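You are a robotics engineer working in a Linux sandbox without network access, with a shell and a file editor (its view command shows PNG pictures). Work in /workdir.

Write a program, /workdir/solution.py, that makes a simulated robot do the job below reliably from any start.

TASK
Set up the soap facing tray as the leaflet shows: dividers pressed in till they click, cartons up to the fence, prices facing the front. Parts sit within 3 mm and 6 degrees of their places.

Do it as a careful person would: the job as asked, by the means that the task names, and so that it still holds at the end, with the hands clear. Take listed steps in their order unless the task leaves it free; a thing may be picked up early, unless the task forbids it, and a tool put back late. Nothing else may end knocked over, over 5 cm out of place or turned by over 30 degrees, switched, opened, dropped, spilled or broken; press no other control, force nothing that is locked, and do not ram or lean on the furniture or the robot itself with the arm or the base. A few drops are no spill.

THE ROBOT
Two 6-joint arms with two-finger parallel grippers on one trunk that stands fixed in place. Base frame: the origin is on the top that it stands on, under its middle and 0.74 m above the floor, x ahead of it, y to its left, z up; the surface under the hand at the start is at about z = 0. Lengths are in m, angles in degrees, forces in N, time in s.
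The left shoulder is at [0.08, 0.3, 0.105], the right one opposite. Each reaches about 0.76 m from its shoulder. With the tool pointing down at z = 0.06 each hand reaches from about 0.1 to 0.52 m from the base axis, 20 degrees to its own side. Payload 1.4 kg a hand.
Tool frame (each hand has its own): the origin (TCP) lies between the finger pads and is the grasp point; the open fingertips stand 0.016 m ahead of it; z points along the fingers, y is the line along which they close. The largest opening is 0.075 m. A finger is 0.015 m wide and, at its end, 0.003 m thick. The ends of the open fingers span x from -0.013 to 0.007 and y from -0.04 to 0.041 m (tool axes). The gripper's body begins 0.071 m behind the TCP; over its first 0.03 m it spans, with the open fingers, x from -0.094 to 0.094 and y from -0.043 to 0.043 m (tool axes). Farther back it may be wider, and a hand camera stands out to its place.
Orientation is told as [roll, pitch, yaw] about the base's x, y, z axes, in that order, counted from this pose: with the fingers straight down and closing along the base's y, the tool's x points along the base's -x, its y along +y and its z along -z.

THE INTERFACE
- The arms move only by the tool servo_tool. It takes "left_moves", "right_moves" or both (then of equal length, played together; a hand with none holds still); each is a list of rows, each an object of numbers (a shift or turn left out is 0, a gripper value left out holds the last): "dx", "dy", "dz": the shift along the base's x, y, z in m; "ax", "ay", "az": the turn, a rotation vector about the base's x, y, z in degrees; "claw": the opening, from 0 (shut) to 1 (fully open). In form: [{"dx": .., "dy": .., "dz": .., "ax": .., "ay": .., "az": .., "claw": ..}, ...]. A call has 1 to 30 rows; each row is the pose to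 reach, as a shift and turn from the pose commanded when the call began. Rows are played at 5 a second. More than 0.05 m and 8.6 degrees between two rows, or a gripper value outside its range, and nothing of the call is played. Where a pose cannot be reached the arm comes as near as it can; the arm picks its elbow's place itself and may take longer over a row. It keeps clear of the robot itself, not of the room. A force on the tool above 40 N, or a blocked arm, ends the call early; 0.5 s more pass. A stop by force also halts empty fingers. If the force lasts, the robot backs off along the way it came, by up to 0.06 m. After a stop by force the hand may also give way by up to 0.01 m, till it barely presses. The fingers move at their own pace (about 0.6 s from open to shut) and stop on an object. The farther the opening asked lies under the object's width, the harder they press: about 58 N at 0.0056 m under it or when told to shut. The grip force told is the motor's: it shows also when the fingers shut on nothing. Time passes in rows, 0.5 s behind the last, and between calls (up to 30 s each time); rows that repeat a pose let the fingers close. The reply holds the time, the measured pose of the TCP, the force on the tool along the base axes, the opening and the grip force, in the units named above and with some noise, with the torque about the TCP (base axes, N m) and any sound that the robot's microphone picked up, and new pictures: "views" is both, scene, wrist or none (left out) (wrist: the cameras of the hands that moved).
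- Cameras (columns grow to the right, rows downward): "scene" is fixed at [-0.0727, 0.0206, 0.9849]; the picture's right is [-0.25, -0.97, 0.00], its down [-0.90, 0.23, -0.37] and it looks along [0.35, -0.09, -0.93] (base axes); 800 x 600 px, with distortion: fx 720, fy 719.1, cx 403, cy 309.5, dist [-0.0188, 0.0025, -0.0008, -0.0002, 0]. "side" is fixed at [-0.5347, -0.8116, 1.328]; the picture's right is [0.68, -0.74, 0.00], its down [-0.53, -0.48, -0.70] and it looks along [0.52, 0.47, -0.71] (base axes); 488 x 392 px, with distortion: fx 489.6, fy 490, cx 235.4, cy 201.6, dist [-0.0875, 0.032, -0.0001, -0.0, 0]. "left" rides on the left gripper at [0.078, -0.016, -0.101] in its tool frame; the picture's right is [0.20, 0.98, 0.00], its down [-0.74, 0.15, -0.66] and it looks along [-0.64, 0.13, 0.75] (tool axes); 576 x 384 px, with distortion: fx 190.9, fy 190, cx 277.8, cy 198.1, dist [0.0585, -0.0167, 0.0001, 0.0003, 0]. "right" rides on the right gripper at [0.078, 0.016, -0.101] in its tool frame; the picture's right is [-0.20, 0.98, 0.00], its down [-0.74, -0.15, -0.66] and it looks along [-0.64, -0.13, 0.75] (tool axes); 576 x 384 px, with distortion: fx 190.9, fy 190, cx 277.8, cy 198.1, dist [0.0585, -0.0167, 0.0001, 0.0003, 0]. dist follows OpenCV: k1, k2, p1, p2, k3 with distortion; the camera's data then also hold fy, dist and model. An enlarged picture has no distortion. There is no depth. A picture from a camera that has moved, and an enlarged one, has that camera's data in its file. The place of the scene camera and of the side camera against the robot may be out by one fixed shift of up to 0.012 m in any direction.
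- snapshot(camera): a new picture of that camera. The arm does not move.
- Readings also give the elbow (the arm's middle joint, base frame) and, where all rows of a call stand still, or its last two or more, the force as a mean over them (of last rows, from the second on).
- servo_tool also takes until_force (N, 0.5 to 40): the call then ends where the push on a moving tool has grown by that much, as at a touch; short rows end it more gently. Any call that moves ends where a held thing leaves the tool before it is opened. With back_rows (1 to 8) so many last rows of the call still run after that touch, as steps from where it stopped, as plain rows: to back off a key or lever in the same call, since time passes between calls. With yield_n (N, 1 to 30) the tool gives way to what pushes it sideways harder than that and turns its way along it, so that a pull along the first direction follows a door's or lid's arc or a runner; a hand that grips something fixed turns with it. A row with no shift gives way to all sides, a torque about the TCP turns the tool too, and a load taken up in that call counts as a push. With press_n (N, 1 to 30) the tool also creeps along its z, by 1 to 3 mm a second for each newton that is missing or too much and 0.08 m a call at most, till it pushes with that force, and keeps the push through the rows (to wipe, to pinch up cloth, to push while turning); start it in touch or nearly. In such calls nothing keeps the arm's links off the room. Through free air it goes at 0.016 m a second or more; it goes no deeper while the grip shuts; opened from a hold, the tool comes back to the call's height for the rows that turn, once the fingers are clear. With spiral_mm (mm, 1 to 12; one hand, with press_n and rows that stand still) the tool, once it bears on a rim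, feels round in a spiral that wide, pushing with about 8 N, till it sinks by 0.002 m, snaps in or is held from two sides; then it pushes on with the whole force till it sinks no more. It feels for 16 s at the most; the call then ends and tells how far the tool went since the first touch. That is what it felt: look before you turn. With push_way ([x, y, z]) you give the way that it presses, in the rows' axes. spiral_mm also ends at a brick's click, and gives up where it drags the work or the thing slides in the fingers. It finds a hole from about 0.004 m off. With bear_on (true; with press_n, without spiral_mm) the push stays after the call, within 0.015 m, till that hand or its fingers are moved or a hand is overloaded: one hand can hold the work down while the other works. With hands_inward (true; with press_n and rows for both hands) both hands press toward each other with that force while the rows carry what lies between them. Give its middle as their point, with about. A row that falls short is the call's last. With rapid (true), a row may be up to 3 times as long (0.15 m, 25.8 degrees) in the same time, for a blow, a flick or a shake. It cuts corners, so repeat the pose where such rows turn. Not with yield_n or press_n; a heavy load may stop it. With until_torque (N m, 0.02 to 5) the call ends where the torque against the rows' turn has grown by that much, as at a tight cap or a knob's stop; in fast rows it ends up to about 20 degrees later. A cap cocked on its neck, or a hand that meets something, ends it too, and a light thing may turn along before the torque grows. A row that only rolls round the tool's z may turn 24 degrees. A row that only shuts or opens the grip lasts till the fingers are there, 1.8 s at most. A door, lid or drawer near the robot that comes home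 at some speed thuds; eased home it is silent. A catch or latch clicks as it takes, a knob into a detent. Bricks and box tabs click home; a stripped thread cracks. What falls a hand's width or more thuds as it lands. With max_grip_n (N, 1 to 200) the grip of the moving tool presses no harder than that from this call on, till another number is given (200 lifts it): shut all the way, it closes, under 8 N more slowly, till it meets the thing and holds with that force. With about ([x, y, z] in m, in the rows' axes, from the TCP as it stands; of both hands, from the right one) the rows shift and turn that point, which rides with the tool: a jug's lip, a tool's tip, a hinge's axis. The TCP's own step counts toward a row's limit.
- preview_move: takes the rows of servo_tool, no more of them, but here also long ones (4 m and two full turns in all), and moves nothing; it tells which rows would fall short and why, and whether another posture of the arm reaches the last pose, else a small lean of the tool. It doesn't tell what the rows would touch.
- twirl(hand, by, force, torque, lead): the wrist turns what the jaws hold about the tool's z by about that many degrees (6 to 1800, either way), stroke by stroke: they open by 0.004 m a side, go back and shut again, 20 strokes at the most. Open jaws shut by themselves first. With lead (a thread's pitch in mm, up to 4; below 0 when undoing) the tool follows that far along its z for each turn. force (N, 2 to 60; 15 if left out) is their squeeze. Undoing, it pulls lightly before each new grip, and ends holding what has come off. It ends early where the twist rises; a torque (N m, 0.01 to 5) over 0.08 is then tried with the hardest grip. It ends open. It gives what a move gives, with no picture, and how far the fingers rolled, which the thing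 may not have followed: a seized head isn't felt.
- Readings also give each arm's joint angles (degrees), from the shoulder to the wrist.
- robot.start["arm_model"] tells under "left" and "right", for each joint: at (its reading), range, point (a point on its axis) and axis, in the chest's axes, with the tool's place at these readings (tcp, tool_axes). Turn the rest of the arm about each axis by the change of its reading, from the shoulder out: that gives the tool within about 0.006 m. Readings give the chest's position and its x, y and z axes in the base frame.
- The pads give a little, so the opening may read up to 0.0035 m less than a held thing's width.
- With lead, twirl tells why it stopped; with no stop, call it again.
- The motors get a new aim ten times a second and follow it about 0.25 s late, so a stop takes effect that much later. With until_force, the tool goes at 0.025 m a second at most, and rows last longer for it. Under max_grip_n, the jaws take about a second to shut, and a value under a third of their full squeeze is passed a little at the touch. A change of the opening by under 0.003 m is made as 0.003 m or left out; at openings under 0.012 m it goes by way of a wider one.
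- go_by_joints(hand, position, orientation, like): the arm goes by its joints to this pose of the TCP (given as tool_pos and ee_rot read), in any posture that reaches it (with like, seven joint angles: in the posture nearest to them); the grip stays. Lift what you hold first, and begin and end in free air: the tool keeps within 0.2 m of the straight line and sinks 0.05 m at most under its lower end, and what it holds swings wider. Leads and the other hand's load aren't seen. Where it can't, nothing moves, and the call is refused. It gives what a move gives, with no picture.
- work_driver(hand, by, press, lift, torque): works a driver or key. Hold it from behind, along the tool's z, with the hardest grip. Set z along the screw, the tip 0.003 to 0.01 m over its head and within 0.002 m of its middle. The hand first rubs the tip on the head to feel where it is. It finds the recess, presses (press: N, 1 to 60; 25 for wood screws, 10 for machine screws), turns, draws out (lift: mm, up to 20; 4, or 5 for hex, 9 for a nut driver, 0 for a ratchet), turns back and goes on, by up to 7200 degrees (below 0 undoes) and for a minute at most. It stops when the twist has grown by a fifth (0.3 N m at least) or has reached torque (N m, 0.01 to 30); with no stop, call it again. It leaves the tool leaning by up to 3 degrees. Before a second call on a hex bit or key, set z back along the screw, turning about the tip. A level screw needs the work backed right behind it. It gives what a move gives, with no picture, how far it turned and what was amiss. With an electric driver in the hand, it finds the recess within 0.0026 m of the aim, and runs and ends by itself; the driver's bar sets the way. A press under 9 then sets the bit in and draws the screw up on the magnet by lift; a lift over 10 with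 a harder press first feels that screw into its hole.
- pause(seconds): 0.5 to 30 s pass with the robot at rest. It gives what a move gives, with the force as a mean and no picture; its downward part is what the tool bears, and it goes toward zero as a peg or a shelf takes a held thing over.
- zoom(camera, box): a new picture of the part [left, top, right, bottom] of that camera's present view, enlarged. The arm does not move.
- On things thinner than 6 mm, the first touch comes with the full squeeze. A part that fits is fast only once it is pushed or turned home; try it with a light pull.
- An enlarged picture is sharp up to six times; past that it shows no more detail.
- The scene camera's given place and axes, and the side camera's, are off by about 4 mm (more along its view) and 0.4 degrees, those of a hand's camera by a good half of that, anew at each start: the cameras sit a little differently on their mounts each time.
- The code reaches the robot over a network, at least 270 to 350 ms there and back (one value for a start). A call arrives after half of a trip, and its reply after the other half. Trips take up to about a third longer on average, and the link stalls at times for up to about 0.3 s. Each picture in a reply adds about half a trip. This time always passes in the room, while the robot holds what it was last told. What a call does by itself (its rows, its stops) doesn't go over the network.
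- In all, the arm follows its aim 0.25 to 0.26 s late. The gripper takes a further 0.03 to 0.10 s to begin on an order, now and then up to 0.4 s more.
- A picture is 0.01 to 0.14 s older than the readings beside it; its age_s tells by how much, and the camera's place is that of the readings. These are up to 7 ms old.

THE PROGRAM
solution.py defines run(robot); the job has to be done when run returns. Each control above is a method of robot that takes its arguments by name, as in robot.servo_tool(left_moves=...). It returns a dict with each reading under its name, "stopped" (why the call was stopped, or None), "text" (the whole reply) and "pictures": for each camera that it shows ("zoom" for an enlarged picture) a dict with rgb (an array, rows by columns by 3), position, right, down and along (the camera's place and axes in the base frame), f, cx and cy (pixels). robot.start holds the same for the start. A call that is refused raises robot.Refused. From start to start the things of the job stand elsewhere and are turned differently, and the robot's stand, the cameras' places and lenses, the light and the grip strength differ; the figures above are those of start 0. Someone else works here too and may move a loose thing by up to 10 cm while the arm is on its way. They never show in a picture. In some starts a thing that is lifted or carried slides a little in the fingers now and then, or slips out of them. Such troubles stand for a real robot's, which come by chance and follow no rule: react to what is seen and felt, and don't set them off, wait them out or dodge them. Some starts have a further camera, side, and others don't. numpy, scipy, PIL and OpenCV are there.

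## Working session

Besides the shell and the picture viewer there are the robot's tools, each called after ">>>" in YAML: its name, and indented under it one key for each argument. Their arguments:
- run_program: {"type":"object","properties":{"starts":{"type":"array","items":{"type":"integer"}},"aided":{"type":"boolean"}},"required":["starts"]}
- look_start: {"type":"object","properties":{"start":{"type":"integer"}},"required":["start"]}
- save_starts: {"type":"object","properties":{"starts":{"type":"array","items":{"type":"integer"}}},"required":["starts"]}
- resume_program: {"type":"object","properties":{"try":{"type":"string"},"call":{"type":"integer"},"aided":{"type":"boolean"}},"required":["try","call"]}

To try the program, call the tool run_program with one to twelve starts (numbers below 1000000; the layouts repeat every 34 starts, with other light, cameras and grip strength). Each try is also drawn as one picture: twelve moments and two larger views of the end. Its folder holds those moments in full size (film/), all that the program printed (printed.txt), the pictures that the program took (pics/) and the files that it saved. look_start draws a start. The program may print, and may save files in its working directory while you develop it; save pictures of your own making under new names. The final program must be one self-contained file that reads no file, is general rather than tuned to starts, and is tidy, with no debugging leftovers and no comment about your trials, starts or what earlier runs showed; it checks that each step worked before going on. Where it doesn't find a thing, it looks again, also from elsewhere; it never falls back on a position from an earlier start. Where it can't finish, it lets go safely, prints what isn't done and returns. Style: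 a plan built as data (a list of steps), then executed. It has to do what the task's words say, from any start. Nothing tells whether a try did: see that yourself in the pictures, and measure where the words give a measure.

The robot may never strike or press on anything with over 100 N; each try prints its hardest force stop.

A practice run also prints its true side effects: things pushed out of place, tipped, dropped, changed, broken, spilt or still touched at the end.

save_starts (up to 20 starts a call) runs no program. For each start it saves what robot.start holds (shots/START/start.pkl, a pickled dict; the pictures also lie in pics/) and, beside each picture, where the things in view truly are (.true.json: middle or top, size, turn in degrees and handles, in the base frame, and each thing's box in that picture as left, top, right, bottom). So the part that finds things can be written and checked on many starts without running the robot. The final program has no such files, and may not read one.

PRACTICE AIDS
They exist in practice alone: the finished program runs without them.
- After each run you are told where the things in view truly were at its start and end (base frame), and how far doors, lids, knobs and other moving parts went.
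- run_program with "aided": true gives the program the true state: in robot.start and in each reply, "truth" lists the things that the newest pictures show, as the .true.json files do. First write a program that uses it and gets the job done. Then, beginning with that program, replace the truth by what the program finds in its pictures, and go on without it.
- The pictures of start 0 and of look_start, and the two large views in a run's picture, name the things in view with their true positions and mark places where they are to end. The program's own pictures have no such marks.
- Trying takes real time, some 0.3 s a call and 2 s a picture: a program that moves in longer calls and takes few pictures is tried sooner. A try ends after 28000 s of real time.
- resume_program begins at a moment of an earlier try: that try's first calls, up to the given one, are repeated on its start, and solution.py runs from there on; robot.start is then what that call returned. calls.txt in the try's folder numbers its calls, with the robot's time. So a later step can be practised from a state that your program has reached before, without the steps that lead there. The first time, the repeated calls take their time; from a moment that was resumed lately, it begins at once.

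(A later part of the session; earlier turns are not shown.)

View /workdir/v/a.png

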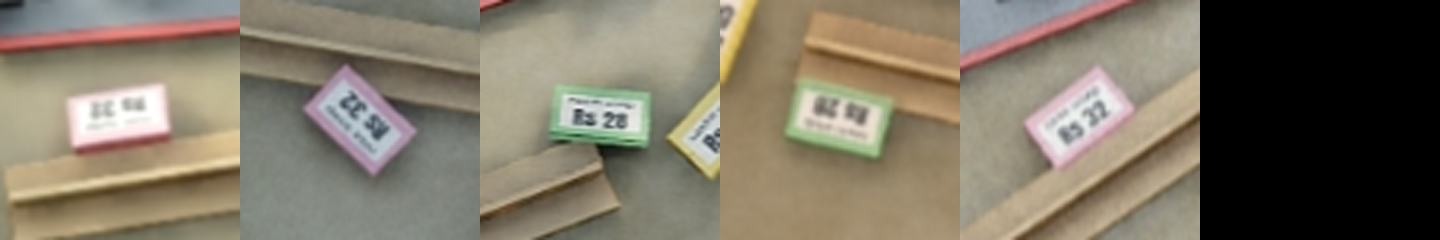

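```bash
cd /workdir; ls; ls src dev runs; wc -l src/*.py dev/*.py; cat src/a_geom.py src/b_models.py
```

```text
dev
pics
runs
shots
solution.py
src
start0
v
dev:
base0.py
cad.py
cad2.py
cad3.py
cad_all.py
cad_finger.py
cad_tray.py
colstat.py
e0.py
e1.py
e2.py
exp.py
head.py
lg.py
lib.py
lib0.py
mont.py
ortho.py
plot.py
t_ctl.py
t_find.py
t_maps.py
truth.py

runs:
003_start0
004_start0
005_start10
005_start11
005_start4
005_start7
006_start0
007_start4
008_start3
009_start3

src:
a_geom.py
b_models.py
c_fit.py
d_kin.py
e_find.py
f_world.py
g_arm.py
  138 src/a_geom.py
  102 src/b_models.py
  268 src/c_fit.py
   89 src/d_kin.py
  149 src/e_find.py
  109 src/f_world.py
  167 src/g_arm.py
   29 dev/base0.py
  125 dev/cad.py
   32 dev/cad2.py
   18 dev/cad3.py
   44 dev/cad_all.py
   36 dev/cad_finger.py
   22 dev/cad_tray.py
   23 dev/colstat.py
    8 dev/e0.py
   24 dev/e1.py
   17 dev/e2.py
   35 dev/exp.py
    4 dev/head.py
    4 dev/lg.py
   25 dev/lib.py
   13 dev/lib0.py
   12 dev/mont.py
   12 dev/ortho.py
   11 dev/plot.py
   10 dev/t_ctl.py
   27 dev/t_find.py
    9 dev/t_maps.py
    8 dev/truth.py
 1570 total
import cv2
import numpy as np
from scipy.spatial import ConvexHull
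from scipy.spatial.transform import Rotation

MM = 1e-3
DEG = np.pi / 180
X, Y, Z = np.eye(3)


# ---------------------------------------------------------------- frames

def unit(v):
    return v / np.maximum(np.linalg.norm(v, axis=-1, keepdims=True), 1e-12)


def cross(a, b):
    return a[..., [1, 2, 0]] * b[..., [2, 0, 1]] - a[..., [2, 0, 1]] * b[..., [1, 2, 0]]


def rot(v):
    return cv2.Rodrigues(np.asarray(v, float))[0]


def rotvec(R):
    return Rotation.from_matrix(R).as_rotvec()


def frame(R=None, p=(0, 0, 0)):
    T = np.eye(4)
    T[:3, 3] = p
    if R is not None:
        T[:3, :3] = R
    return T


def shift(x, y, z):
    return frame(None, (x, y, z))


def turn(axis, angle):
    return frame(rot(axis * angle))


def inv(T):
    return frame(T[:3, :3].T, -T[:3, :3].T @ T[:3, 3])


def apply(T, P):
    return np.asarray(P) @ T[:3, :3].T + T[:3, 3]


def moved(T, d):
    """T shifted by d[:3] and turned about its own origin by d[3:], in the outer axes."""
    d = np.asarray(d, float)
    return frame(rot(d[3:]) @ T[:3, :3] if len(d) > 3 else T[:3, :3], T[:3, 3] + d[:3])


def gap(A, B):
    """The shift and turn that take A to B."""
    return np.r_[B[:3, 3] - A[:3, 3], rotvec(B[:3, :3] @ A[:3, :3].T)]


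def heading(v):
    return np.arctan2(v[1], v[0])


def wrap(a):
    return (a + np.pi) % (2 * np.pi) - np.pi


def norm(v):
    return float(np.linalg.norm(v))


def tone(rgb):
    """Brightness and two chroma values, on a log scale: steps in them hardly depend on the light."""
    return np.log(np.asarray(rgb, np.float32) + 18) @ np.array(
        [[0.33, 1.1, 0.55], [0.34, -1.1, 0.55], [0.33, 0.0, -1.1]], np.float32)


# ---------------------------------------------------------------- shapes

class Solid:
    """A convex piece of a thing, from its corners in mm."""

    def __init__(self, corners, paint, sharp=True):
        corners = np.asarray(corners, float) * MM
        hull = ConvexHull(corners)
        planes = []
        for e in hull.equations:
            if not any(np.abs(e - p).max() < 1e-6 for p in planes):
                planes.append(e)
        self.planes = np.array(planes)
        self.corners = corners[hull.vertices]
        self.paint = paint
        self.sharp = sharp
        on = np.abs(self.corners @ self.planes[:, :3].T + self.planes[:, 3]) < 1e-7
        self.edges = [(i, j) for i in range(len(on)) for j in range(i) if (on[i] & on[j]).sum() >= 2]


def box(x0, x1, y0, y1, z0, z1, paint, sharp=True):
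    return Solid([(x, y, z) for x in (x0, x1) for y in (y0, y1) for z in (z0, z1)], paint, sharp)


def prism(profile, axis, lo, hi, paint):
    return Solid([np.insert(np.array(p, float), axis, t) for p in profile for t in (lo, hi)], paint)


class Shape:
    """A thing as a union of convex pieces, with points strung along their edges."""

    def __init__(self, solids, spacing=1.5 * MM):
        self.solids = solids
        self.corners = np.vstack([s.corners for s in solids])
        self.lo, self.hi = self.corners.min(0), self.corners.max(0)
        self.middle = np.mean([s.corners.mean(0) for s in solids if s.paint != "unknown"] or [self.lo], 0)
        points, ways = [], []
        for s in solids:
            for i, j in s.edges:
                a, b = s.corners[i], s.corners[j]
                n = int(norm(b - a) / spacing)
                if s.sharp and n:
                    points.append(a + (np.arange(n)[:, None] + 0.5) / n * (b - a))
                    ways.append(np.tile(unit(b - a), (n, 1)))
        self.points = np.vstack(points) if points else np.zeros((0, 3))
        self.ways = np.vstack(ways) if points else np.zeros((0, 3))


class Thing:
    """A shape somewhere."""

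    def __init__(self, name, pose, shape=None):
        self.name, self.pose, self.shape = name, pose, shape or SHAPES[name]

    @property
    def place(self):
        return self.pose[:3, 3]

# ---------------------------------------------------------------- the kit (mm)

# Each paint's colour, and how much darker it looks on an upright face.
PAINTS = {
    "table": ((150, 143, 115), 0), "unknown": ((128, 128, 128), 0), "finger": ((40, 40, 40), 0),
    "plate": ((120, 131, 148), 0.5), "black": ((80, 84, 94), 1.2), "wood": ((190, 155, 110), 0.45),
    "red": ((205, 85, 85), 0.5), "blue": ((60, 110, 200), 0.45), "white": ((225, 225, 220), 0.35),
    "pink": ((235, 170, 195), 0.35), "green": ((140, 210, 150), 0.35), "yellow": ((230, 205, 95), 0.35),
    "label": ((235, 235, 235), 0.2)}
PAINT_NUMBER = {name: k for k, name in enumerate(PAINTS)}
PAINT_TONE = tone([colour for colour, _ in PAINTS.values()])
PAINT_SHADE = np.array([shade for _, shade in PAINTS.values()])

LANES = {"pink": -70, "green": 0, "yellow": 70}
SOCKETS = (-105, -35, 35, 105)
FENCE_Y = -49.4
SIDES = (-1, 1)


def rounded(half, z0, z1, r):
    """The outline of a plate with round upper corners."""
    arc = np.linspace(0, np.pi / 2, 5)
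    return [(s * (half - r + r * np.cos(t)), z1 - r + r * np.sin(t)) for s in SIDES for t in arc] + [(-half, z0), (half, z0)]


def cheek(middle, side, top):
    """The section of one wall of a slot, with its lead-in."""
    return [(middle + side * a, z) for a, z in ((2.4, 10), (2.4, top - 2.4), (3.85, top), (6.4, top), (6.4, 10))]


def tray_shape():
    solids = [box(-124.6, 124.6, -61.7, 67.1, 0, 10, "plate"), box(-122.9, 122.9, -67.2, -61.7, 1, 9.6, "red"),
              box(-111.85, 111.85, 51.05, 60.3, 10, 24.1, "black")]
    solids += [box(x + s * 13.75, x + s * 20.65, -43.4, 51.05, 10, 14.05, "black") for x in LANES.values() for s in SIDES]
    for x in SOCKETS:
        solids += [prism(cheek(x, s, 24.1), 1, *span, "black") for s in SIDES for span in ((32.75, 51.05), (-43.9, -27.4))]
        solids.append(box(x - 6.4, x + 6.4, -46.4, -44.2, 10, 22.05, "black"))
    for s in SIDES:
        solids += [prism(cheek(FENCE_Y, t, 31.9), 0, s * 112.45, s * 120.55, "black") for t in SIDES]
        end_wall = [(s * x, z) for x, z in ((120.55, 10), (120.55, 29.4), (122, 31.9), (124.6, 31.9), (124.6, 10))]
        solids.append(prism(end_wall, 1, FENCE_Y - 6.4, FENCE_Y + 6.4, "black"))
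        solids.append(box(s * 112.45, s * 120.55, FENCE_Y - 2.4, FENCE_Y + 2.4, 10, 15, "black"))
    return Shape(solids)


def ticket_shape(paint):
    legs = [prism([(s * y, z) for y, z in ((2.4, 0), (5.2, 0), (5.2, -15.25), (3.9, -15.25), (2.4, -12.5))], 0, -24, 24, paint)
            for s in SIDES]
    return Shape([box(-24, 24, -5.2, 5.2, 0, 15.25, paint), box(-20, 20, -5.4, -5.2, -9.5, 9.5, "label")] + legs)


def carton_shape(paint):
    """A box with a printed band on its broad faces and a bar code low on its narrow ones."""
    return Shape([box(-25, 25, -15, 15, -36, 36, paint), box(-24.9, 24.9, -15.05, 15.05, -20, 14, "unknown", False),
                  box(-25.05, 25.05, -12, 12, -34, -15, "unknown", False)])


def leaflet_shape():
    """The leaning sheet on its foot, with the coloured blocks of its lowest drawings."""
    def patch(x0, x1, h0, h1, paint, proud):
        return prism([(h * 0.44 + d, h * 0.9) for h in (h0, h1) for d in (-proud, 2)], 0, x0, x1, paint)

    solids = [prism([(0, 0), (130, 266), (210, 0)], 0, -218, 218, "unknown"), patch(47, 166, 56, 73, "black", 0.5)]
    for k, paint in enumerate(("red", "green", "yellow")):
        solids.append(patch(62 + 33 * k, 84 + 33 * k, 22, 52, paint, 0.5))
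        solids.append(patch(-142 + 30 * k, -120 + 30 * k, 50 - 8 * k, 72 - 8 * k, paint, 0.5))
    return Shape(solids)


RACK_SLOTS = (-60, -20, 20, 60)
SHAPES = {
    "tray": tray_shape(), "leaflet": leaflet_shape(),
    "rack": Shape([box(-80, 80, -55, 55, 0, 10, "wood")]
                  + [box(x + s * 3, x + s * 9.5, -43, 43, 10, 24, "wood") for x in RACK_SLOTS for s in SIDES]),
    "stand": Shape([box(-70, 70, -20, 20, 0, 10, "wood")] + [box(-58, 58, s * 3.5, s * 9.8, 10, 18, "wood") for s in SIDES]),
    "rail": Shape([box(-114.6, 114.6, -19.9, 19.9, 0, 10, "wood"), box(-110, 110, -2, 2, 10, 30, "wood")]),
    "divider": Shape([prism(rounded(46, -23, 23, 14), 0, -2, 2, "white")]),
    "fence": Shape([box(-120, 120, -2, 2, -12.5, 12.5, "red")]),
    "sled": Shape([box(-13, 13, -57, 57, -27, -24, "blue"), box(-13, 13, -57, -54, -24, -16.7, "blue"),
                   box(-13, 13, 52, 57, -24, -19.3, "blue"), prism(rounded(21, -19.3, 27, 7), 1, 52, 57, "blue")]),
    **{f"{paint} ticket": ticket_shape(paint) for paint in LANES},
    **{f"{paint} carton": carton_shape(paint) for paint in LANES}}


def finger_solids(side, opening, bulk):
    """Three slabs, from the tip up. With bulk 1 they enclose the finger, with 0 they follow its outline."""
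    levels = ((16, 5.5, -6, 0, 2.85, 3), (-8, 6.3, -24.7 - 5 * bulk, 0.05, 6.2, 7.5),
              (-32, 8, -45.7 - 8 * bulk, 2.3, 14, 17), (-50, 8, -73 - 22 * bulk, 3, 21.6, 32))
    rings = [[(x, side * (opening / 2 / MM + y), z) for x, outer in ((front, 1), (back, 0.8 + 0.2 * bulk))
              for y in (inner, inner + outer * ((thick if bulk else thin) - inner))]
             for z, front, back, inner, thin, thick in levels]
    return [Solid(rings[k] + rings[k + 1], "finger") for k in range(3)]


def body_solids(camera_y, opening):
    """The gripper's body, its wrist, and the camera on its stalk."""
    wide = max(50, opening / 2 / MM + 33)
    ring = [(-46 + 44 * np.cos(t), 44 * np.sin(t)) for t in np.arange(8) * np.pi / 4]
    stalk = [(x, y + s * 11, z + t * 13) for x, y, z in ((-20, 0, -128), (70, camera_y, -113)) for s in SIDES for t in SIDES]
    return [box(-95, 7, -wide, wide, -90, -52, "unknown", False), prism(ring, 2, -215, -90, "unknown"),
            box(62, 95, camera_y - 17, camera_y + 17, -124, -88, "unknown"), Solid(stalk, "unknown")]
```

```bash
cd /workdir; cat src/c_fit.py src/d_kin.py
```

```text
# ---------------------------------------------------------------- pictures

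class View:
    """A picture without distortion, in log colours, with its camera's pose."""

    def __init__(self, picture):
        rgb = picture["rgb"]
        self.f, self.c = float(picture["f"]), np.array([picture["cx"], picture["cy"]], float)
        if "dist" in picture:
            lens = np.array([[self.f, 0, self.c[0]], [0, picture["fy"], self.c[1]], [0, 0, 1]])
            plain = np.array([[self.f, 0, self.c[0]], [0, self.f, self.c[1]], [0, 0, 1]])
            maps = cv2.initUndistortRectifyMap(lens, np.array(picture["dist"], float), None, plain,
                                               rgb.shape[1::-1], cv2.CV_32FC1)
            rgb = cv2.remap(rgb, *maps, cv2.INTER_CUBIC, borderMode=cv2.BORDER_REPLICATE)
        self.rgb = rgb
        self.size = np.array(rgb.shape[1::-1])
        self.soft = cv2.GaussianBlur(rgb.astype(np.float32), (0, 0), 0.7)
        axes = np.array([picture["right"], picture["down"], picture["along"]], float).T
        u, _, vt = np.linalg.svd(axes)
        self.given = frame(u @ vt, picture["position"])
        self.pose = self.given

    def project(self, P):
        C = (np.asarray(P) - self.pose[:3, 3]) @ self.pose[:3, :3]
        return self.f * C[..., :2] / np.maximum(C[..., 2:], 1e-3) + self.c, C[..., 2]

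    def rays(self, uv):
        xy = (uv - self.c) / self.f
        return np.concatenate([xy, np.ones_like(xy[..., :1])], -1) @ self.pose[:3, :3].T

    def at_height(self, uv, z):
        d = self.rays(np.asarray(uv, float))
        return self.pose[:3, 3] + d * (z - self.pose[2, 3]) / d[..., 2:]

    def inside(self, uv, margin=2):
        return ((uv > margin) & (uv < self.size - 1 - margin)).all(-1)

    def colours(self, uv):
        flat = uv.reshape(-1, 2).astype(np.float32)
        flat = np.resize(flat, (len(flat) // 1024 + 1, 1024, 2))
        out = cv2.remap(self.soft, flat, None, cv2.INTER_LINEAR, borderMode=cv2.BORDER_REPLICATE)
        return out.reshape(-1, 3)[:uv.size // 2].reshape(uv.shape[:-1] + (3,))


def cast(view, things, uv):
    """For each pixel: the depth, the thing's number, the paint and the normal of what is seen there."""
    eye, d = view.pose[:3, 3], view.rays(uv)
    depth = np.where(d[:, 2] < -1e-6, -eye[2] / np.minimum(d[:, 2], -1e-6), 9.0)
    owner, paint = np.full(len(uv), -1), np.zeros(len(uv), int)
    normal = np.tile(Z, (len(uv), 1))
    order = np.argsort(uv[:, 0])
    us, vs = uv[order, 0], uv[order, 1]
    for k, thing in enumerate(things):
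        R = thing.pose[:3, :3]
        local_eye = (eye - thing.pose[:3, 3]) @ R
        spots, ahead = view.project(apply(thing.pose, thing.shape.corners))
        first = 0
        for s in thing.shape.solids:
            part = slice(first, first + len(s.corners))
            first = part.stop
            if ahead[part].max() < 0.005:
                continue
            lo, hi = spots[part].min(0), spots[part].max(0)
            a, b = np.searchsorted(us, (lo[0], hi[0]))
            idx = order[a:b][(vs[a:b] >= lo[1]) & (vs[a:b] <= hi[1])]
            if not len(idx):
                continue
            normals = s.planes[:, :3] @ R.T
            rate = d[idx] @ normals.T
            t = -(s.planes[:, :3] @ local_eye + s.planes[:, 3]) / np.where(np.abs(rate) < 1e-9, 1e-9, rate)
            enter = np.where(rate < 0, t, -9.0)
            near, far = enter.max(1), np.where(rate >= 0, t, 9.0).min(1)
            hit = (near < far) & (near > 0) & (near < depth[idx])
            idx = idx[hit]
            depth[idx], owner[idx], paint[idx] = near[hit], k, PAINT_NUMBER[s.paint]
            normal[idx] = normals[enter[hit].argmax(1)]
    return depth, owner, paint, normal


def expected_tone(paint, normal):
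    t = PAINT_TONE[paint].copy()
    t[:, 0] -= PAINT_SHADE[paint] * (1 - np.clip(normal[:, 2], 0, 1))
    return t


class Edges:
    """The points on the things' edges that should show in a view, and the colour step across each."""

    def __init__(self, view, things, chosen, pitch=4.0):
        P, W, who = [np.zeros((0, 3))], [np.zeros((0, 3))], [np.zeros(0, int)]
        for k, thing in enumerate(things):
            if thing in chosen:
                P.append(apply(thing.pose, thing.shape.points))
                W.append(thing.shape.ways @ thing.pose[:3, :3].T)
                who.append(np.full(len(P[-1]), k))
        P, W, who = np.vstack(P), np.vstack(W), np.concatenate(who)
        uv, z = view.project(P)
        along = view.project(P + 1.5 * MM * W)[0] - uv
        length = np.linalg.norm(along, axis=1)
        keep = view.inside(uv, 3) & (z > 0.02) & (np.arange(len(P)) * 0.618034 % 1 < length / pitch)
        P, uv, z, who, along = P[keep], uv[keep], z[keep], who[keep], unit(along[keep])
        n = along[:, ::-1] * (1, -1)
        both = [v.reshape((2, len(P)) + v.shape[1:]) for v in cast(view, things, np.vstack([uv + 0.4 * n, uv - 0.4 * n]))]
        depth, owner, paint, normal = both
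        near = np.abs(depth - z) < 4 * z / view.f
        step = expected_tone(paint[0], normal[0]) - expected_tone(paint[1], normal[1])
        same = paint[0] == paint[1]
        step[~same, 0] *= 1 / (1 + 2 * np.linalg.norm(step[~same, 1:], axis=1))
        keep = ((owner == who) & near).any(0) & (depth > z - 6 * z / view.f).all(0)
        keep &= (np.linalg.norm(step, axis=1) > 0.14) & (paint != PAINT_NUMBER["unknown"]).all(0)
        self.view, self.P, self.uv, self.z, self.n, self.who = view, P[keep], uv[keep], z[keep], n[keep], who[keep]
        self.size = np.linalg.norm(step[keep], axis=1)
        self.step = unit(step[keep]).astype(np.float32)
        self.trust = np.where(same[keep], 0.5, 1.0)

    def pull(self):
        """How many pixels each point moves across its edge, per metre that it moves in space."""
        v = self.view
        g = np.c_[self.n * v.f, -(self.n * (self.uv - v.c)).sum(1)] / self.z[:, None]
        return g @ v.pose[:3, :3].T

    def profile(self, reach):
        """How well the picture shows the expected step, at each whole pixel across the edge."""
        offsets = np.arange(-reach - 1, reach + 2)
        spots = self.uv[:, None] + offsets[:, None] * self.n[:, None]
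        along = self.n[:, None, ::-1] * (1.2, -1.2)
        rgb = (self.view.colours(spots) + self.view.colours(spots + along) + self.view.colours(spots - along)) / 3
        t = tone(rgb)
        change = t[:, 2:] - t[:, :-2]
        match = np.maximum(np.einsum("ijk,ik->ij", change, self.step), 0)
        match *= (match / np.maximum(np.linalg.norm(change, axis=2), 1e-6)) ** 2
        match *= self.view.inside(spots[:, 1:-1], 1)
        return match, np.linalg.norm(rgb[:, 2:] - rgb[:, :-2], axis=2)


class Freedom:
    """Lets things or views move together: the spreads (or covariance) of three shifts and three turns in a frame."""

    def __init__(self, members, where, spread):
        self.members, self.where = list(members), where
        spread = np.asarray(spread, float)
        self.spread = np.linalg.cholesky(spread) if spread.ndim == 2 else np.diag(spread + 1e-7)
        self.before = [m.pose for m in self.members]
        self.value = np.zeros(6)

    def put(self, value):
        self.value = value
        d = self.spread @ value
        T = self.where @ frame(rot(d[3:]), d[:3]) @ inv(self.where)
        for member, pose in zip(self.members, self.before):
            member.pose = T @ pose

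    def columns(self, edges, things):
        sign = np.array([t in self.members for t in things], float)[edges.who] - (edges.view in self.members)
        g, R = edges.pull() * sign[:, None], self.where[:3, :3]
        pivot = apply(self.where, self.spread[:3] @ self.value)
        return np.c_[g @ R, cross(edges.P - pivot, g) @ R] @ self.spread


class Fit:
    """Moves the freedoms until the chosen things' edges lie on those in the views."""

    def __init__(self, views, things, chosen, freedoms, reach=10, tries=0, pitch=4.0):
        self.views, self.things, self.chosen, self.freedoms = views, things, chosen, freedoms
        self.rng = np.random.default_rng(0)
        self.found, self.count, self.score, self.cover = {}, {}, 0.0, None
        if not self.measure(reach, pitch * 1.5):
            return
        self.settle(self.search(tries, reach) if reach > 3 else self.value, reach)
        for last, r in enumerate((min(reach, 5), 3)):
            if not self.measure(r, pitch):
                return
            self.settle(self.value, r, widths=(1.2, 0.8) if last else (2.0, 1.3, 1.0))
        self.judge()

    @property
    def value(self):
        return np.concatenate([f.value for f in self.freedoms])

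    def measure(self, reach, pitch):
        self.edges = [e for e in (Edges(v, self.things, self.chosen, pitch) for v in self.views) if len(e.P)]
        if sum(len(e.P) for e in self.edges) < 8:
            return False
        self.J = np.vstack([np.hstack([f.columns(e, self.things) for f in self.freedoms]) for e in self.edges])
        profiles = [e.profile(reach + 1) for e in self.edges]
        match, slope = (np.vstack(v) for v in zip(*profiles))
        self.trust = np.concatenate([e.trust for e in self.edges])
        self.who = np.concatenate([e.who for e in self.edges])
        size = np.concatenate([e.size for e in self.edges])
        mid = match[:, 1:-1]
        peak = (mid >= match[:, :-2]) & (mid > match[:, 2:])
        strength = mid / np.minimum(0.04 + 0.12 * size, 0.2)[:, None]
        self.weight = np.where(peak, strength ** 3 / (1 + strength ** 3), 0) * (0.5 + 0.5 * mid / (mid.max(1, keepdims=True) + 1e-6))
        slope = np.where((slope[:, 1:-1] > slope[:, :-2] * 0.7) & (slope[:, 1:-1] > slope[:, 2:] * 0.7), 1, 0)[..., None] * np.stack(
            [slope[:, :-2], slope[:, 1:-1], slope[:, 2:]], -1)
        bend = np.maximum(2 * slope[..., 1] - slope[..., 0] - slope[..., 2], 1e-6)
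        self.spot = np.arange(-reach, reach + 1) + np.clip(0.5 * (slope[..., 2] - slope[..., 0]) / bend, -0.9, 0.9)
        best = np.argsort(-self.weight, axis=1)[:, :max(3, reach // 3)]
        self.peaks = np.take_along_axis(self.spot, best, 1), np.take_along_axis(self.weight, best, 1)
        return True

    def improve(self, value, start, width):
        """One step towards the edges that lie within about `width` pixels; gives the new value and its score."""
        spot, weight = self.peaks
        off = spot - (self.J @ (value - start))[:, None]
        near = weight * np.exp(-0.5 * (off / width) ** 2)
        total = near.sum(1)
        w = self.trust * total / (total + 0.15)
        miss = (near * off).sum(1) / (total + 1e-9)
        gain = 1 / (0.6 * width) ** 2 / 4
        self.cover = self.J.T @ (self.J * (w * gain)[:, None]) + np.eye(len(value))
        step = np.linalg.solve(self.cover, self.J.T @ (w * gain * miss) - value)
        self.near = near.max(1)
        return value + step, float(self.trust @ self.near) - 1.0 * float(value @ value)

    def search(self, tries, reach):
        """Starts from several places within the spreads, and keeps the one that ends best."""
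        start = self.value
        seeds = [start]
        if tries:
            draws = self.rng.normal(size=(60 * tries, len(start)))
            rows = self.rng.permutation(len(self.J))[:300]
            blur = max(1.5, reach / 7)
            spot, weight = (v[rows] for v in self.peaks)
            grid = np.arange(-reach, reach + 1)
            table = (weight[..., None] * np.exp(-0.5 * ((spot[..., None] - grid) / blur) ** 2)).max(1)
            table = np.pad(table * self.trust[rows, None], ((0, 0), (1, 1)))
            cells = np.clip(np.rint(draws @ self.J[rows].T).astype(int) + reach + 1, 0, 2 * reach + 2)
            seeds += list(start + draws[np.argsort(-table[np.arange(len(rows)), cells].sum(1))[:tries]])
        results = []
        for k, value in enumerate(seeds):
            width = reach / 2.5 if k == 0 else max(2.5, reach / 5)
            while width > 1.3:
                value, score = self.improve(value, start, width)
                width *= 0.8
            for _ in range(2):
                value, score = self.improve(value, start, 1.3)
            results.append((score, k, value))
        if tries:
            value = start
            for width in (2.0, 1.6, 1.3, 1.3):
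                value, score = self.improve(value, start, width)
            results.append((score, -1, value))
        return max(results, key=lambda r: r[0])[2]

    def settle(self, value, reach, widths=(1.3,)):
        start = self.value
        for width in widths:
            for _ in range(2):
                value, self.score = self.improve(value, start, width)
        for k, f in enumerate(self.freedoms):
            f.put(value[6 * k:6 * k + 6])

    def judge(self):
        for k in set(self.who):
            mine = self.who == k
            self.count[self.things[k]] = int(mine.sum())
            self.found[self.things[k]] = float(np.average(self.near[mine] > 0.2, weights=self.trust[mine]))

    def share(self, thing):
        """The share of the thing's expected edge points that were found."""
        return self.found.get(thing, 0.0) if self.count.get(thing, 0) >= 12 else 0.0

    def doubt(self, freedom):
        """The covariance that is left of a freedom's shifts and turns."""
        k = 6 * self.freedoms.index(freedom)
        return freedom.spread @ np.linalg.inv(self.cover)[k:k + 6, k:k + 6] @ freedom.spread.T

# ---------------------------------------------------------------- arm geometry

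TOOL_DOWN = np.diag([-1.0, 1.0, -1.0])


def signed_angle(a, b, axis):
    return np.arctan2(cross(a, b) @ axis, b @ a - (a @ axis) * (b @ axis))


def turns(axis, angles):
    """Rotation matrices about one axis."""
    K, angles = cross(np.eye(3), axis), np.asarray(angles)[..., None, None]
    return np.eye(3) + np.sin(angles) * K + (1 - np.cos(angles)) * (K @ K)


class Chain:
    """An arm's joints: a turntable, three parallel pitch joints, and a wrist of two crossing joints."""

    def __init__(self, start, side):
        model = start["arm_model"][side]
        chest = frame(np.array(start["chest axes"], float).T, start["chest position"])
        self.used = [k for k, (lo, hi) in enumerate(model["range"]) if hi > lo]
        self.at = np.array(model["at"])[self.used] * DEG
        self.lo, self.hi = np.array(model["range"])[self.used].T * DEG
        self.points = apply(chest, np.array(model["point"])[self.used])
        self.axes = unit(np.array(model["axis"])[self.used] @ chest[:3, :3].T)
        u, _, vt = np.linalg.svd(np.array(model["tool_axes"], float).T)
        self.tool = chest @ frame(u @ vt, model["tcp"])
        self.ahead = unit(cross(self.axes[1], Z))
        wrist = self.points[5] + self.axes[5] * ((self.points[4] - self.points[5]) @ self.axes[5])
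        self.wrist = apply(inv(self.tool), wrist)
        self.flat = [complex((p - self.points[0]) @ self.ahead, p[2]) for p in (*self.points[1:4], wrist)]

    def forward(self, q):
        """The tool's pose, and a point and the axis of each joint; for one posture or many."""
        q = np.asarray(q)
        R, p, points, axes = np.broadcast_to(np.eye(3), q.shape[:-1] + (3, 3)), np.zeros(q.shape[:-1] + (3,)), [], []
        for k, (point, axis) in enumerate(zip(self.points, self.axes)):
            points.append(R @ point + p)
            axes.append(R @ axis)
            R = R @ turns(axis, q[..., k] - self.at[k])
            p = points[-1] - R @ point
        T = np.zeros(q.shape[:-1] + (4, 4))
        T[..., :3, :3], T[..., :3, 3], T[..., 3, 3] = R, p, 1
        return T @ self.tool, np.stack(points, -2), np.stack(axes, -2)

    def pose(self, q):
        return self.forward(q)[0]

    def jacobian(self, q):
        T, points, axes = self.forward(q)
        return np.c_[cross(axes, T[:3, 3] - points), axes].T

    def solve(self, T):
        """The joint angles for tool poses (elbow up), and how far the nearest joint is from its end."""
        wrist = T[..., :3, :3] @ self.wrist + T[..., :3, 3] - self.points[0] * (1, 1, 0)
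        swing = wrap(np.arctan2(wrist[..., 1], wrist[..., 0]) - heading(self.ahead))
        R = turns(Z, -swing) @ T[..., :3, :3]
        side, z0 = self.axes[1], self.tool[:3, 2]
        pitch = signed_angle(z0, R[..., 2], side)
        shoulder, elbow, knuckle, centre = self.flat
        reach = np.hypot(wrist[..., 0], wrist[..., 1]) + 1j * wrist[..., 2] + (knuckle - centre) * np.exp(-1j * pitch) - shoulder
        a, b, d = abs(elbow - shoulder), abs(knuckle - elbow), np.abs(reach)
        upper = a * reach / d * np.exp(1j * np.arccos(np.clip((a * a + d * d - b * b) / (2 * a * d), -1, 1)))
        first, second = -np.angle(upper / (elbow - shoulder)), -np.angle((reach - upper) / (knuckle - elbow))
        R = turns(side, -pitch) @ R
        lean = signed_angle(z0, R[..., 2], self.axes[4])
        roll = signed_angle(self.tool[:3, 0], (turns(self.axes[4], -lean) @ R)[..., 0], self.axes[5])
        q = self.at + np.stack([swing * self.axes[0, 2], first, second - first, pitch - second, lean, roll], -1)
        middle = (self.lo + self.hi) / 2
        q = middle + wrap(q - middle)
        margin = np.minimum(q - self.lo, self.hi - q).min(-1)
        return q, np.minimum(margin, np.minimum(8 * (a + b - 0.008 - d), 75 * DEG - np.abs(lean)))


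def link_solid(a, b, radius):
    """An eight-sided bar from a to b."""
    along = unit(b - a)
    side = unit(cross(along, Z + 0.01 * X))
    ring = [radius * (np.cos(t) * side + np.sin(t) * cross(along, side)) for t in np.arange(8) * np.pi / 4]
    return Solid([(p + r) / MM for p in (a - 0.7 * radius * along, b + 0.7 * radius * along) for r in ring], "unknown", False)


def arm_shape(chain, q):
    """The arm's links, from its foot to its wrist, in the base frame."""
    _, points, _ = chain.forward(q)
    bends = [points[0] * (1, 1, 0), *points[1:4]]
    return Shape([link_solid(a, b, r) for a, b, r in zip(bends, bends[1:], (0.06, 0.055, 0.055))])
```

```bash
cd /workdir; cat src/e_find.py src/f_world.py
```

```text
# ---------------------------------------------------------------- finding things by their colours

# Tones relative to the table's: paint, mean, spread.
SWATCHES = [
    ("table", (0, 0, 0), (0.15, 0.025, 0.045)), ("table", (-0.55, 0.02, 0.04), (0.3, 0.035, 0.07)),
    ("plate", (-0.1, -0.11, -0.26), (0.25, 0.04, 0.06)), ("plate", (-1.1, -0.1, -0.26), (0.5, 0.05, 0.08)),
    ("wood", (-0.05, 0.11, 0.16), (0.22, 0.035, 0.07)), ("wood", (-0.9, 0.23, 0.42), (0.35, 0.06, 0.13)),
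    ("red", (-0.1, 0.42, 0.08), (0.25, 0.12, 0.1)), ("red", (-1.0, 0.8, 0.5), (0.35, 0.25, 0.2)),
    ("blue", (-0.3, -0.47, -0.85), (0.3, 0.12, 0.2)), ("blue", (-1.0, -0.42, -1.0), (0.35, 0.12, 0.22)),
    ("white", (0.36, -0.04, -0.13), (0.12, 0.03, 0.06)),
    ("pink", (0.29, 0.14, -0.13), (0.14, 0.05, 0.05)), ("pink", (-0.3, 0.25, 0.0), (0.3, 0.08, 0.08)),
    ("green", (0.12, -0.3, -0.05), (0.18, 0.08, 0.06)), ("green", (-0.45, -0.25, 0.1), (0.3, 0.1, 0.1)),
    ("yellow", (0.3, -0.01, 0.12), (0.1, 0.025, 0.06)),
    ("yellow", (0.2, 0.02, 0.36), (0.15, 0.03, 0.14)), ("yellow", (-0.35, 0.08, 0.58), (0.3, 0.05, 0.2))]
WORK_AREA = np.array([[0.03, -0.66], [0.72, 0.66]])


def table_tone(view):
    spots = np.mgrid[0.1:0.5:0.01, -0.25:0.25:0.01, 0:1].reshape(3, -1).T
    tones = tone(view.colours(view.project(spots)[0]))
    middle = np.median(tones, 0)
    return np.median(tones[np.abs(tones - middle)[:, 1:].max(1) < 0.06], 0)


def pixel_grid(lo, hi, step):
    return np.mgrid[lo[0]:hi[0]:step, lo[1]:hi[1]:step].reshape(2, -1).T.astype(float)


def outline(view, thing, grow=0):
    """A mask of the pixels that the thing covers."""
    mask = np.zeros(view.size[::-1], np.uint8)
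    for solid in thing.shape.solids:
        uv, ahead = view.project(apply(thing.pose, solid.corners))
        if ahead.min() > 0.01:
            cv2.fillConvexPoly(mask, cv2.convexHull(np.rint(uv * 16).astype(np.int32)), 1, cv2.LINE_8, 4)
    return cv2.dilate(mask, np.ones((2 * grow + 1,) * 2, np.uint8)) > 0


def telling(paint, normal):
    """Where the colour tells something: white in shade looks like the table."""
    return (paint != PAINT_NUMBER["unknown"]) & ((paint != PAINT_NUMBER["white"]) | (normal[:, 2] > 0.7))


class Survey:
    """How much each pixel of a view looks like each paint."""

    def __init__(self, view, table):
        self.view = view
        tones = tone(view.soft) - table.astype(np.float32)
        coarse = cv2.resize(tones, None, fx=0.125, fy=0.125, interpolation=cv2.INTER_NEAREST)
        bare = self.classify(coarse)["table"][..., None] ** 2
        blur = 0.045 * view.f / view.pose[2, 3] / 8
        light = cv2.GaussianBlur(coarse * bare, (0, 0), blur) / (cv2.GaussianBlur(bare, (0, 0), blur)[..., None] + 0.05)
        self.maps = self.classify(tones - cv2.resize(light * np.float32((0.5, 1, 1)), tuple(view.size)))
        m = self.maps
        m.update(black=m["plate"], label=m["white"] + m["plate"], pink=m["pink"] + 0.7 * m["red"],
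                 red=m["red"] + 0.6 * m["pink"], wood=m["wood"] + 0.6 * m["red"] + 0.2 * m["yellow"])
        ground = view.at_height(pixel_grid((0, 0), view.size, 1), 0.02)[:, :2]
        self.open = ((ground > WORK_AREA[0]) & (ground < WORK_AREA[1])).all(1).reshape(view.size).T
        self.hidden = np.zeros_like(self.open)

    @staticmethod
    def classify(tones):
        likeness = {}
        for paint, mean, spread in SWATCHES:
            miss = cv2.transform(np.square((tones - np.float32(mean)) / np.float32(spread)), np.ones((1, 3), np.float32))
            likeness[paint] = likeness.get(paint, 0) + 1 / np.square(np.square(1 + miss / 6))
        total = sum(likeness.values()) + np.float32(1e-3)
        return {paint: v / total for paint, v in likeness.items()}

    def claim(self, thing, hides=False):
        """Takes the pixels of a known thing out of the search."""
        mask = outline(self.view, thing, 1)
        self.open &= ~mask
        self.hidden |= mask & hides

    def evidence(self, blur):
        """For each paint's number, its map with the claimed pixels taken out."""
        stack = np.zeros((len(PAINTS),) + self.open.shape, np.float32)
        for paint, seen in self.maps.items():
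            stack[PAINT_NUMBER[paint]] = cv2.GaussianBlur(np.where(self.open, seen, np.float32(0.25) * self.hidden), (0, 0), blur)
        return stack

    def seeds(self, paint, area, most):
        """The middles of the patches of a paint that could be a thing with that area seen from above."""
        size = np.sqrt(area) * self.view.f / self.view.pose[2, 3]
        seen = self.maps[paint] * self.open
        dense = cv2.GaussianBlur(seen, (0, 0), 0.35 * size) - 0.8 * cv2.blur(seen, (int(2.5 * size),) * 2)
        rows, columns = np.nonzero((dense == cv2.dilate(dense, np.ones((int(0.8 * size) | 1,) * 2))) & (dense > 0.03))
        return np.c_[columns, rows][np.argsort(-dense[rows, columns])[:most]].astype(float)

    def contrast(self, shape, pose, paint, stack, shifts):
        """For each shift in pixels: how much more of its paints there is on the shape than round it. And its area."""
        view = self.view
        corners = cv2.convexHull(view.project(apply(pose, shape.corners))[0].astype(np.float32))[:, 0]
        rim = 0.007 * view.f / view.pose[2, 3]
        step = max(1.0, np.sqrt((cv2.contourArea(corners) + rim * cv2.arcLength(corners, True)) / 450))
        uv = pixel_grid(corners.min(0) - rim, corners.max(0) + rim, step)
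        uv += (np.arange(len(uv))[:, None] * (0.618, 0.382) % 1 - 0.5) * step
        outward = unit(np.roll(corners, -1, 0) - corners)[:, ::-1] * (1, -1)
        uv = uv[(uv @ outward.T - (corners * outward).sum(1)).max(1) < rim]
        _, owner, paints, normal = cast(view, [Thing("", pose, shape)], uv)
        inside, ring = (owner == 0) & telling(paints, normal), owner < 0
        if inside.sum() < 5:
            return np.zeros(len(shifts)), 0.0
        weight = inside * np.maximum(np.bincount(paints, inside)[paints], 1) ** -0.3
        weight = weight / weight.sum() - 0.7 * ring / max(ring.sum(), 1)
        paints[ring] = PAINT_NUMBER[paint]
        u, v = (np.clip(np.rint(uv[:, k]).astype(int) + shifts[:, k, None], 0, view.size[k] - 1) for k in (0, 1))
        return stack[paints, v, u] @ weight, (owner == 0).sum() * step ** 2

    def match(self, shape, paint, rests, seed, stack, turns, stray=None):
        """The pose near a pixel in which the shape stands out best, and its contrast there."""
        view = self.view

        def best_of(seed, reach, poses):
            shifts = pixel_grid((-reach,) * 2, (reach + 0.1,) * 2, max(1.0, reach / 9)).round().astype(int)
            results = []
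            for pose in poses:
                middle = apply(pose, shape.middle)
                values, area = self.contrast(shape, moved(pose, view.at_height(seed, middle[2]) - middle), paint, stack, shifts)
                spot = seed + shifts[values.argmax()]
                results.append((values.max() * area ** 0.25, values.max(), spot, moved(pose, view.at_height(spot, middle[2]) - middle)))
            return max(results, key=lambda r: r[0])

        reach = (stray or 0.3 * norm(shape.hi - shape.lo)) * view.f / view.pose[2, 3]
        _, value, spot, pose = best_of(seed, reach, [turn(Z, yaw) @ rest for rest in rests for yaw in turns])
        if value > 0.1:
            nudges = np.linspace(-0.6, 0.6, 7) * (turns[1] - turns[0])
            _, value, spot, pose = best_of(spot, max(2, reach // 6), [turn(Z, a) @ pose for a in nudges])
        return pose, float(value)

    def agreement(self, thing, things):
        """The share of the thing's pixels that have its colours, and the share of it that is in view."""
        corners = self.view.project(apply(thing.pose, thing.shape.corners))[0]
        lo, hi = np.maximum(corners.min(0), 0), np.minimum(corners.max(0), self.view.size - 1)
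        if (hi - lo).min() < 2:
            return 0.0, 0.0
        uv = np.floor(pixel_grid(lo, hi, max(1.0, np.sqrt((hi - lo).prod() / 2500))))
        uv = uv[cast(self.view, [thing], uv)[1] == 0]
        _, owner, paint, normal = cast(self.view, [thing] + [t for t in things if t is not thing], uv)
        keep = (owner == 0) & telling(paint, normal)
        if keep.sum() < 5:
            return 0.0, 0.0
        u, v = uv[keep].astype(int).T
        names = list(PAINTS)
        right = sum(self.maps[names[k]][v, u][paint[keep] == k].sum() for k in set(paint[keep]))
        return float(right / keep.sum()), float((owner == 0).mean())

# ---------------------------------------------------------------- where everything is

def resting(name, *turns):
    """Poses on the table, one for each of the given turns."""
    return [moved(T, -Z * apply(T, SHAPES[name].corners)[:, 2].min()) for T in turns]


def flat_freedom(things, shift_by, turn_by, lift=0.0, tilt=0.0):
    return Freedom(things, frame(None, things[0].place), (shift_by, shift_by, lift, tilt, tilt, turn_by))


def joined(*parts):
    return Shape([Solid(apply(pose, s.corners) / MM, s.paint) for name, pose in parts for s in SHAPES[name].solids])


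UPRIGHT, ON_BACK, ON_FACE = np.eye(4), turn(X, -np.pi / 2), turn(X, np.pi / 2)
ON_LEFT, ON_RIGHT = turn(Y, -np.pi / 2), turn(Y, np.pi / 2)

# What comes as one: its name, the paint to look for, that paint's area from above, and its members.
GROUPS = [
    ("tray", "plate", 0.03, [("tray", UPRIGHT)]),
    ("leaflet", "green", 0.0005, [("leaflet", UPRIGHT)]),
    ("stand", "red", 0.002, [("stand", UPRIGHT), ("fence", shift(0, 0, 0.0225))]),
    ("rack", "wood", 0.015, [("rack", UPRIGHT)] + [("divider", shift(x * MM, 0, 0.033)) for x in RACK_SLOTS]),
    ("rail", "wood", 0.006, [("rail", UPRIGHT)])]

# Loose parts by paint: name, how many, the usual way to lie, and the ways after a fall.
LOOSE = {
    "blue": [("sled", 3, [UPRIGHT], [ON_LEFT, ON_RIGHT, ON_BACK])],
    "white": [("divider", 4, [], [ON_LEFT])],
    "red": [("fence", 1, [], [ON_BACK, UPRIGHT])],
    **{paint: [(f"{paint} carton", 2, [UPRIGHT], [ON_BACK, ON_LEFT]),
               (f"{paint} ticket", 1, [ON_BACK], [UPRIGHT, ON_FACE])] for paint in LANES}}


class World:
    """The things on the table, as the scene camera shows them."""

    def __init__(self):
        self.things, self.table, self.fix = [], None, np.eye(4)

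    def named(self, name):
        return [t for t in self.things if t.name == name]

    def survey(self, view, blockers):
        if self.table is None:
            self.table = table_tone(view)
        survey = Survey(view, self.table)
        for thing in blockers:
            survey.claim(thing, hides=True)
        for thing in self.things:
            survey.claim(thing, hides=True)
        return survey

    def find_group(self, survey, blockers, name, paint, area, members):
        shape, stack, found = joined(*members), survey.evidence(1.0), []
        turns = np.arange(-np.pi, np.pi if name == "tray" else 0, 6 * DEG)
        if name == "leaflet":
            turns, shape.middle = np.arange(-120, -59, 4) * DEG, np.array([0.106, 0.016, 0.033])
        for seed in survey.seeds(paint, area, 14 if name == "leaflet" else 6):
            pose, agree = survey.match(shape, paint, [UPRIGHT], seed, stack, turns, 0.02 if name == "leaflet" else None)
            if agree > 0.15:
                things = [Thing(n, pose @ T) for n, T in members]
                if name != "leaflet":
                    fit = Fit([survey.view], self.things + things + blockers, things, [flat_freedom(things, 0.005, 0.04)], 8, 8)
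                    agree += 0.7 * max(fit.share(t) for t in things[:2])
                found.append((agree, len(found), things))
        trace(name, np.round(sorted([f[0] for f in found])[::-1], 2))  #DBG
        SCORES.append((name, sorted([f[0] for f in found])[::-1][:1]))  #DBG
        if found and max(found)[0] > (0.4 if name == "leaflet" else 0.65):
            self.things += max(found)[2]
            for thing in max(found)[2]:
                survey.claim(thing, hides=True)

    def find_loose(self, survey, blockers, paint, fallen):
        """Adds the best match of a missing part in that paint; tells whether there was one."""
        stack, found = survey.evidence(0.6), []
        for seed in survey.seeds(paint, 0.001, 8):
            for name, count, usual, other in LOOSE[paint]:
                rests = resting(name, *usual, *other * fallen)
                if rests and len(self.named(name)) < count:
                    turns = np.arange(0, (2 if name == "sled" else 1) * np.pi, (4 if name == "fence" else 12) * DEG)
                    pose, agree = survey.match(SHAPES[name], paint, rests, seed, stack, turns)
                    if agree > 0.15:
                        thing = Thing(name, pose)
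                        fit = Fit([survey.view], self.things + [thing] + blockers, [thing], [flat_freedom([thing], 0.003, 0.1)], 5, 6)
                        found.append((agree + 0.7 * fit.share(thing), len(found), thing))
        trace(paint, [(f[2].name.split()[-1], round(f[0], 2)) for f in sorted(found)[::-1][:4]])  #DBG
        if not found or max(found)[0] < 0.65:
            return False
        SCORES.append((max(found)[2].name, [max(found)[0]]))  #DBG
        self.things.append(max(found)[2])
        survey.claim(self.things[-1], hides=True)
        return True

    def missing(self, paint):
        return [name for name, count, _, _ in LOOSE[paint] if len(self.named(name)) < count]

    def search(self, view, blockers, fallen=False):
        """Looks in a scene view for whatever has no known place."""
        survey = self.survey(view, blockers)
        for group in GROUPS:
            if not self.named(group[0]):
                self.find_group(survey, blockers, *group)
        for paint in LOOSE:
            while self.missing(paint) and self.find_loose(survey, blockers, paint, fallen):
                pass
        return survey
```

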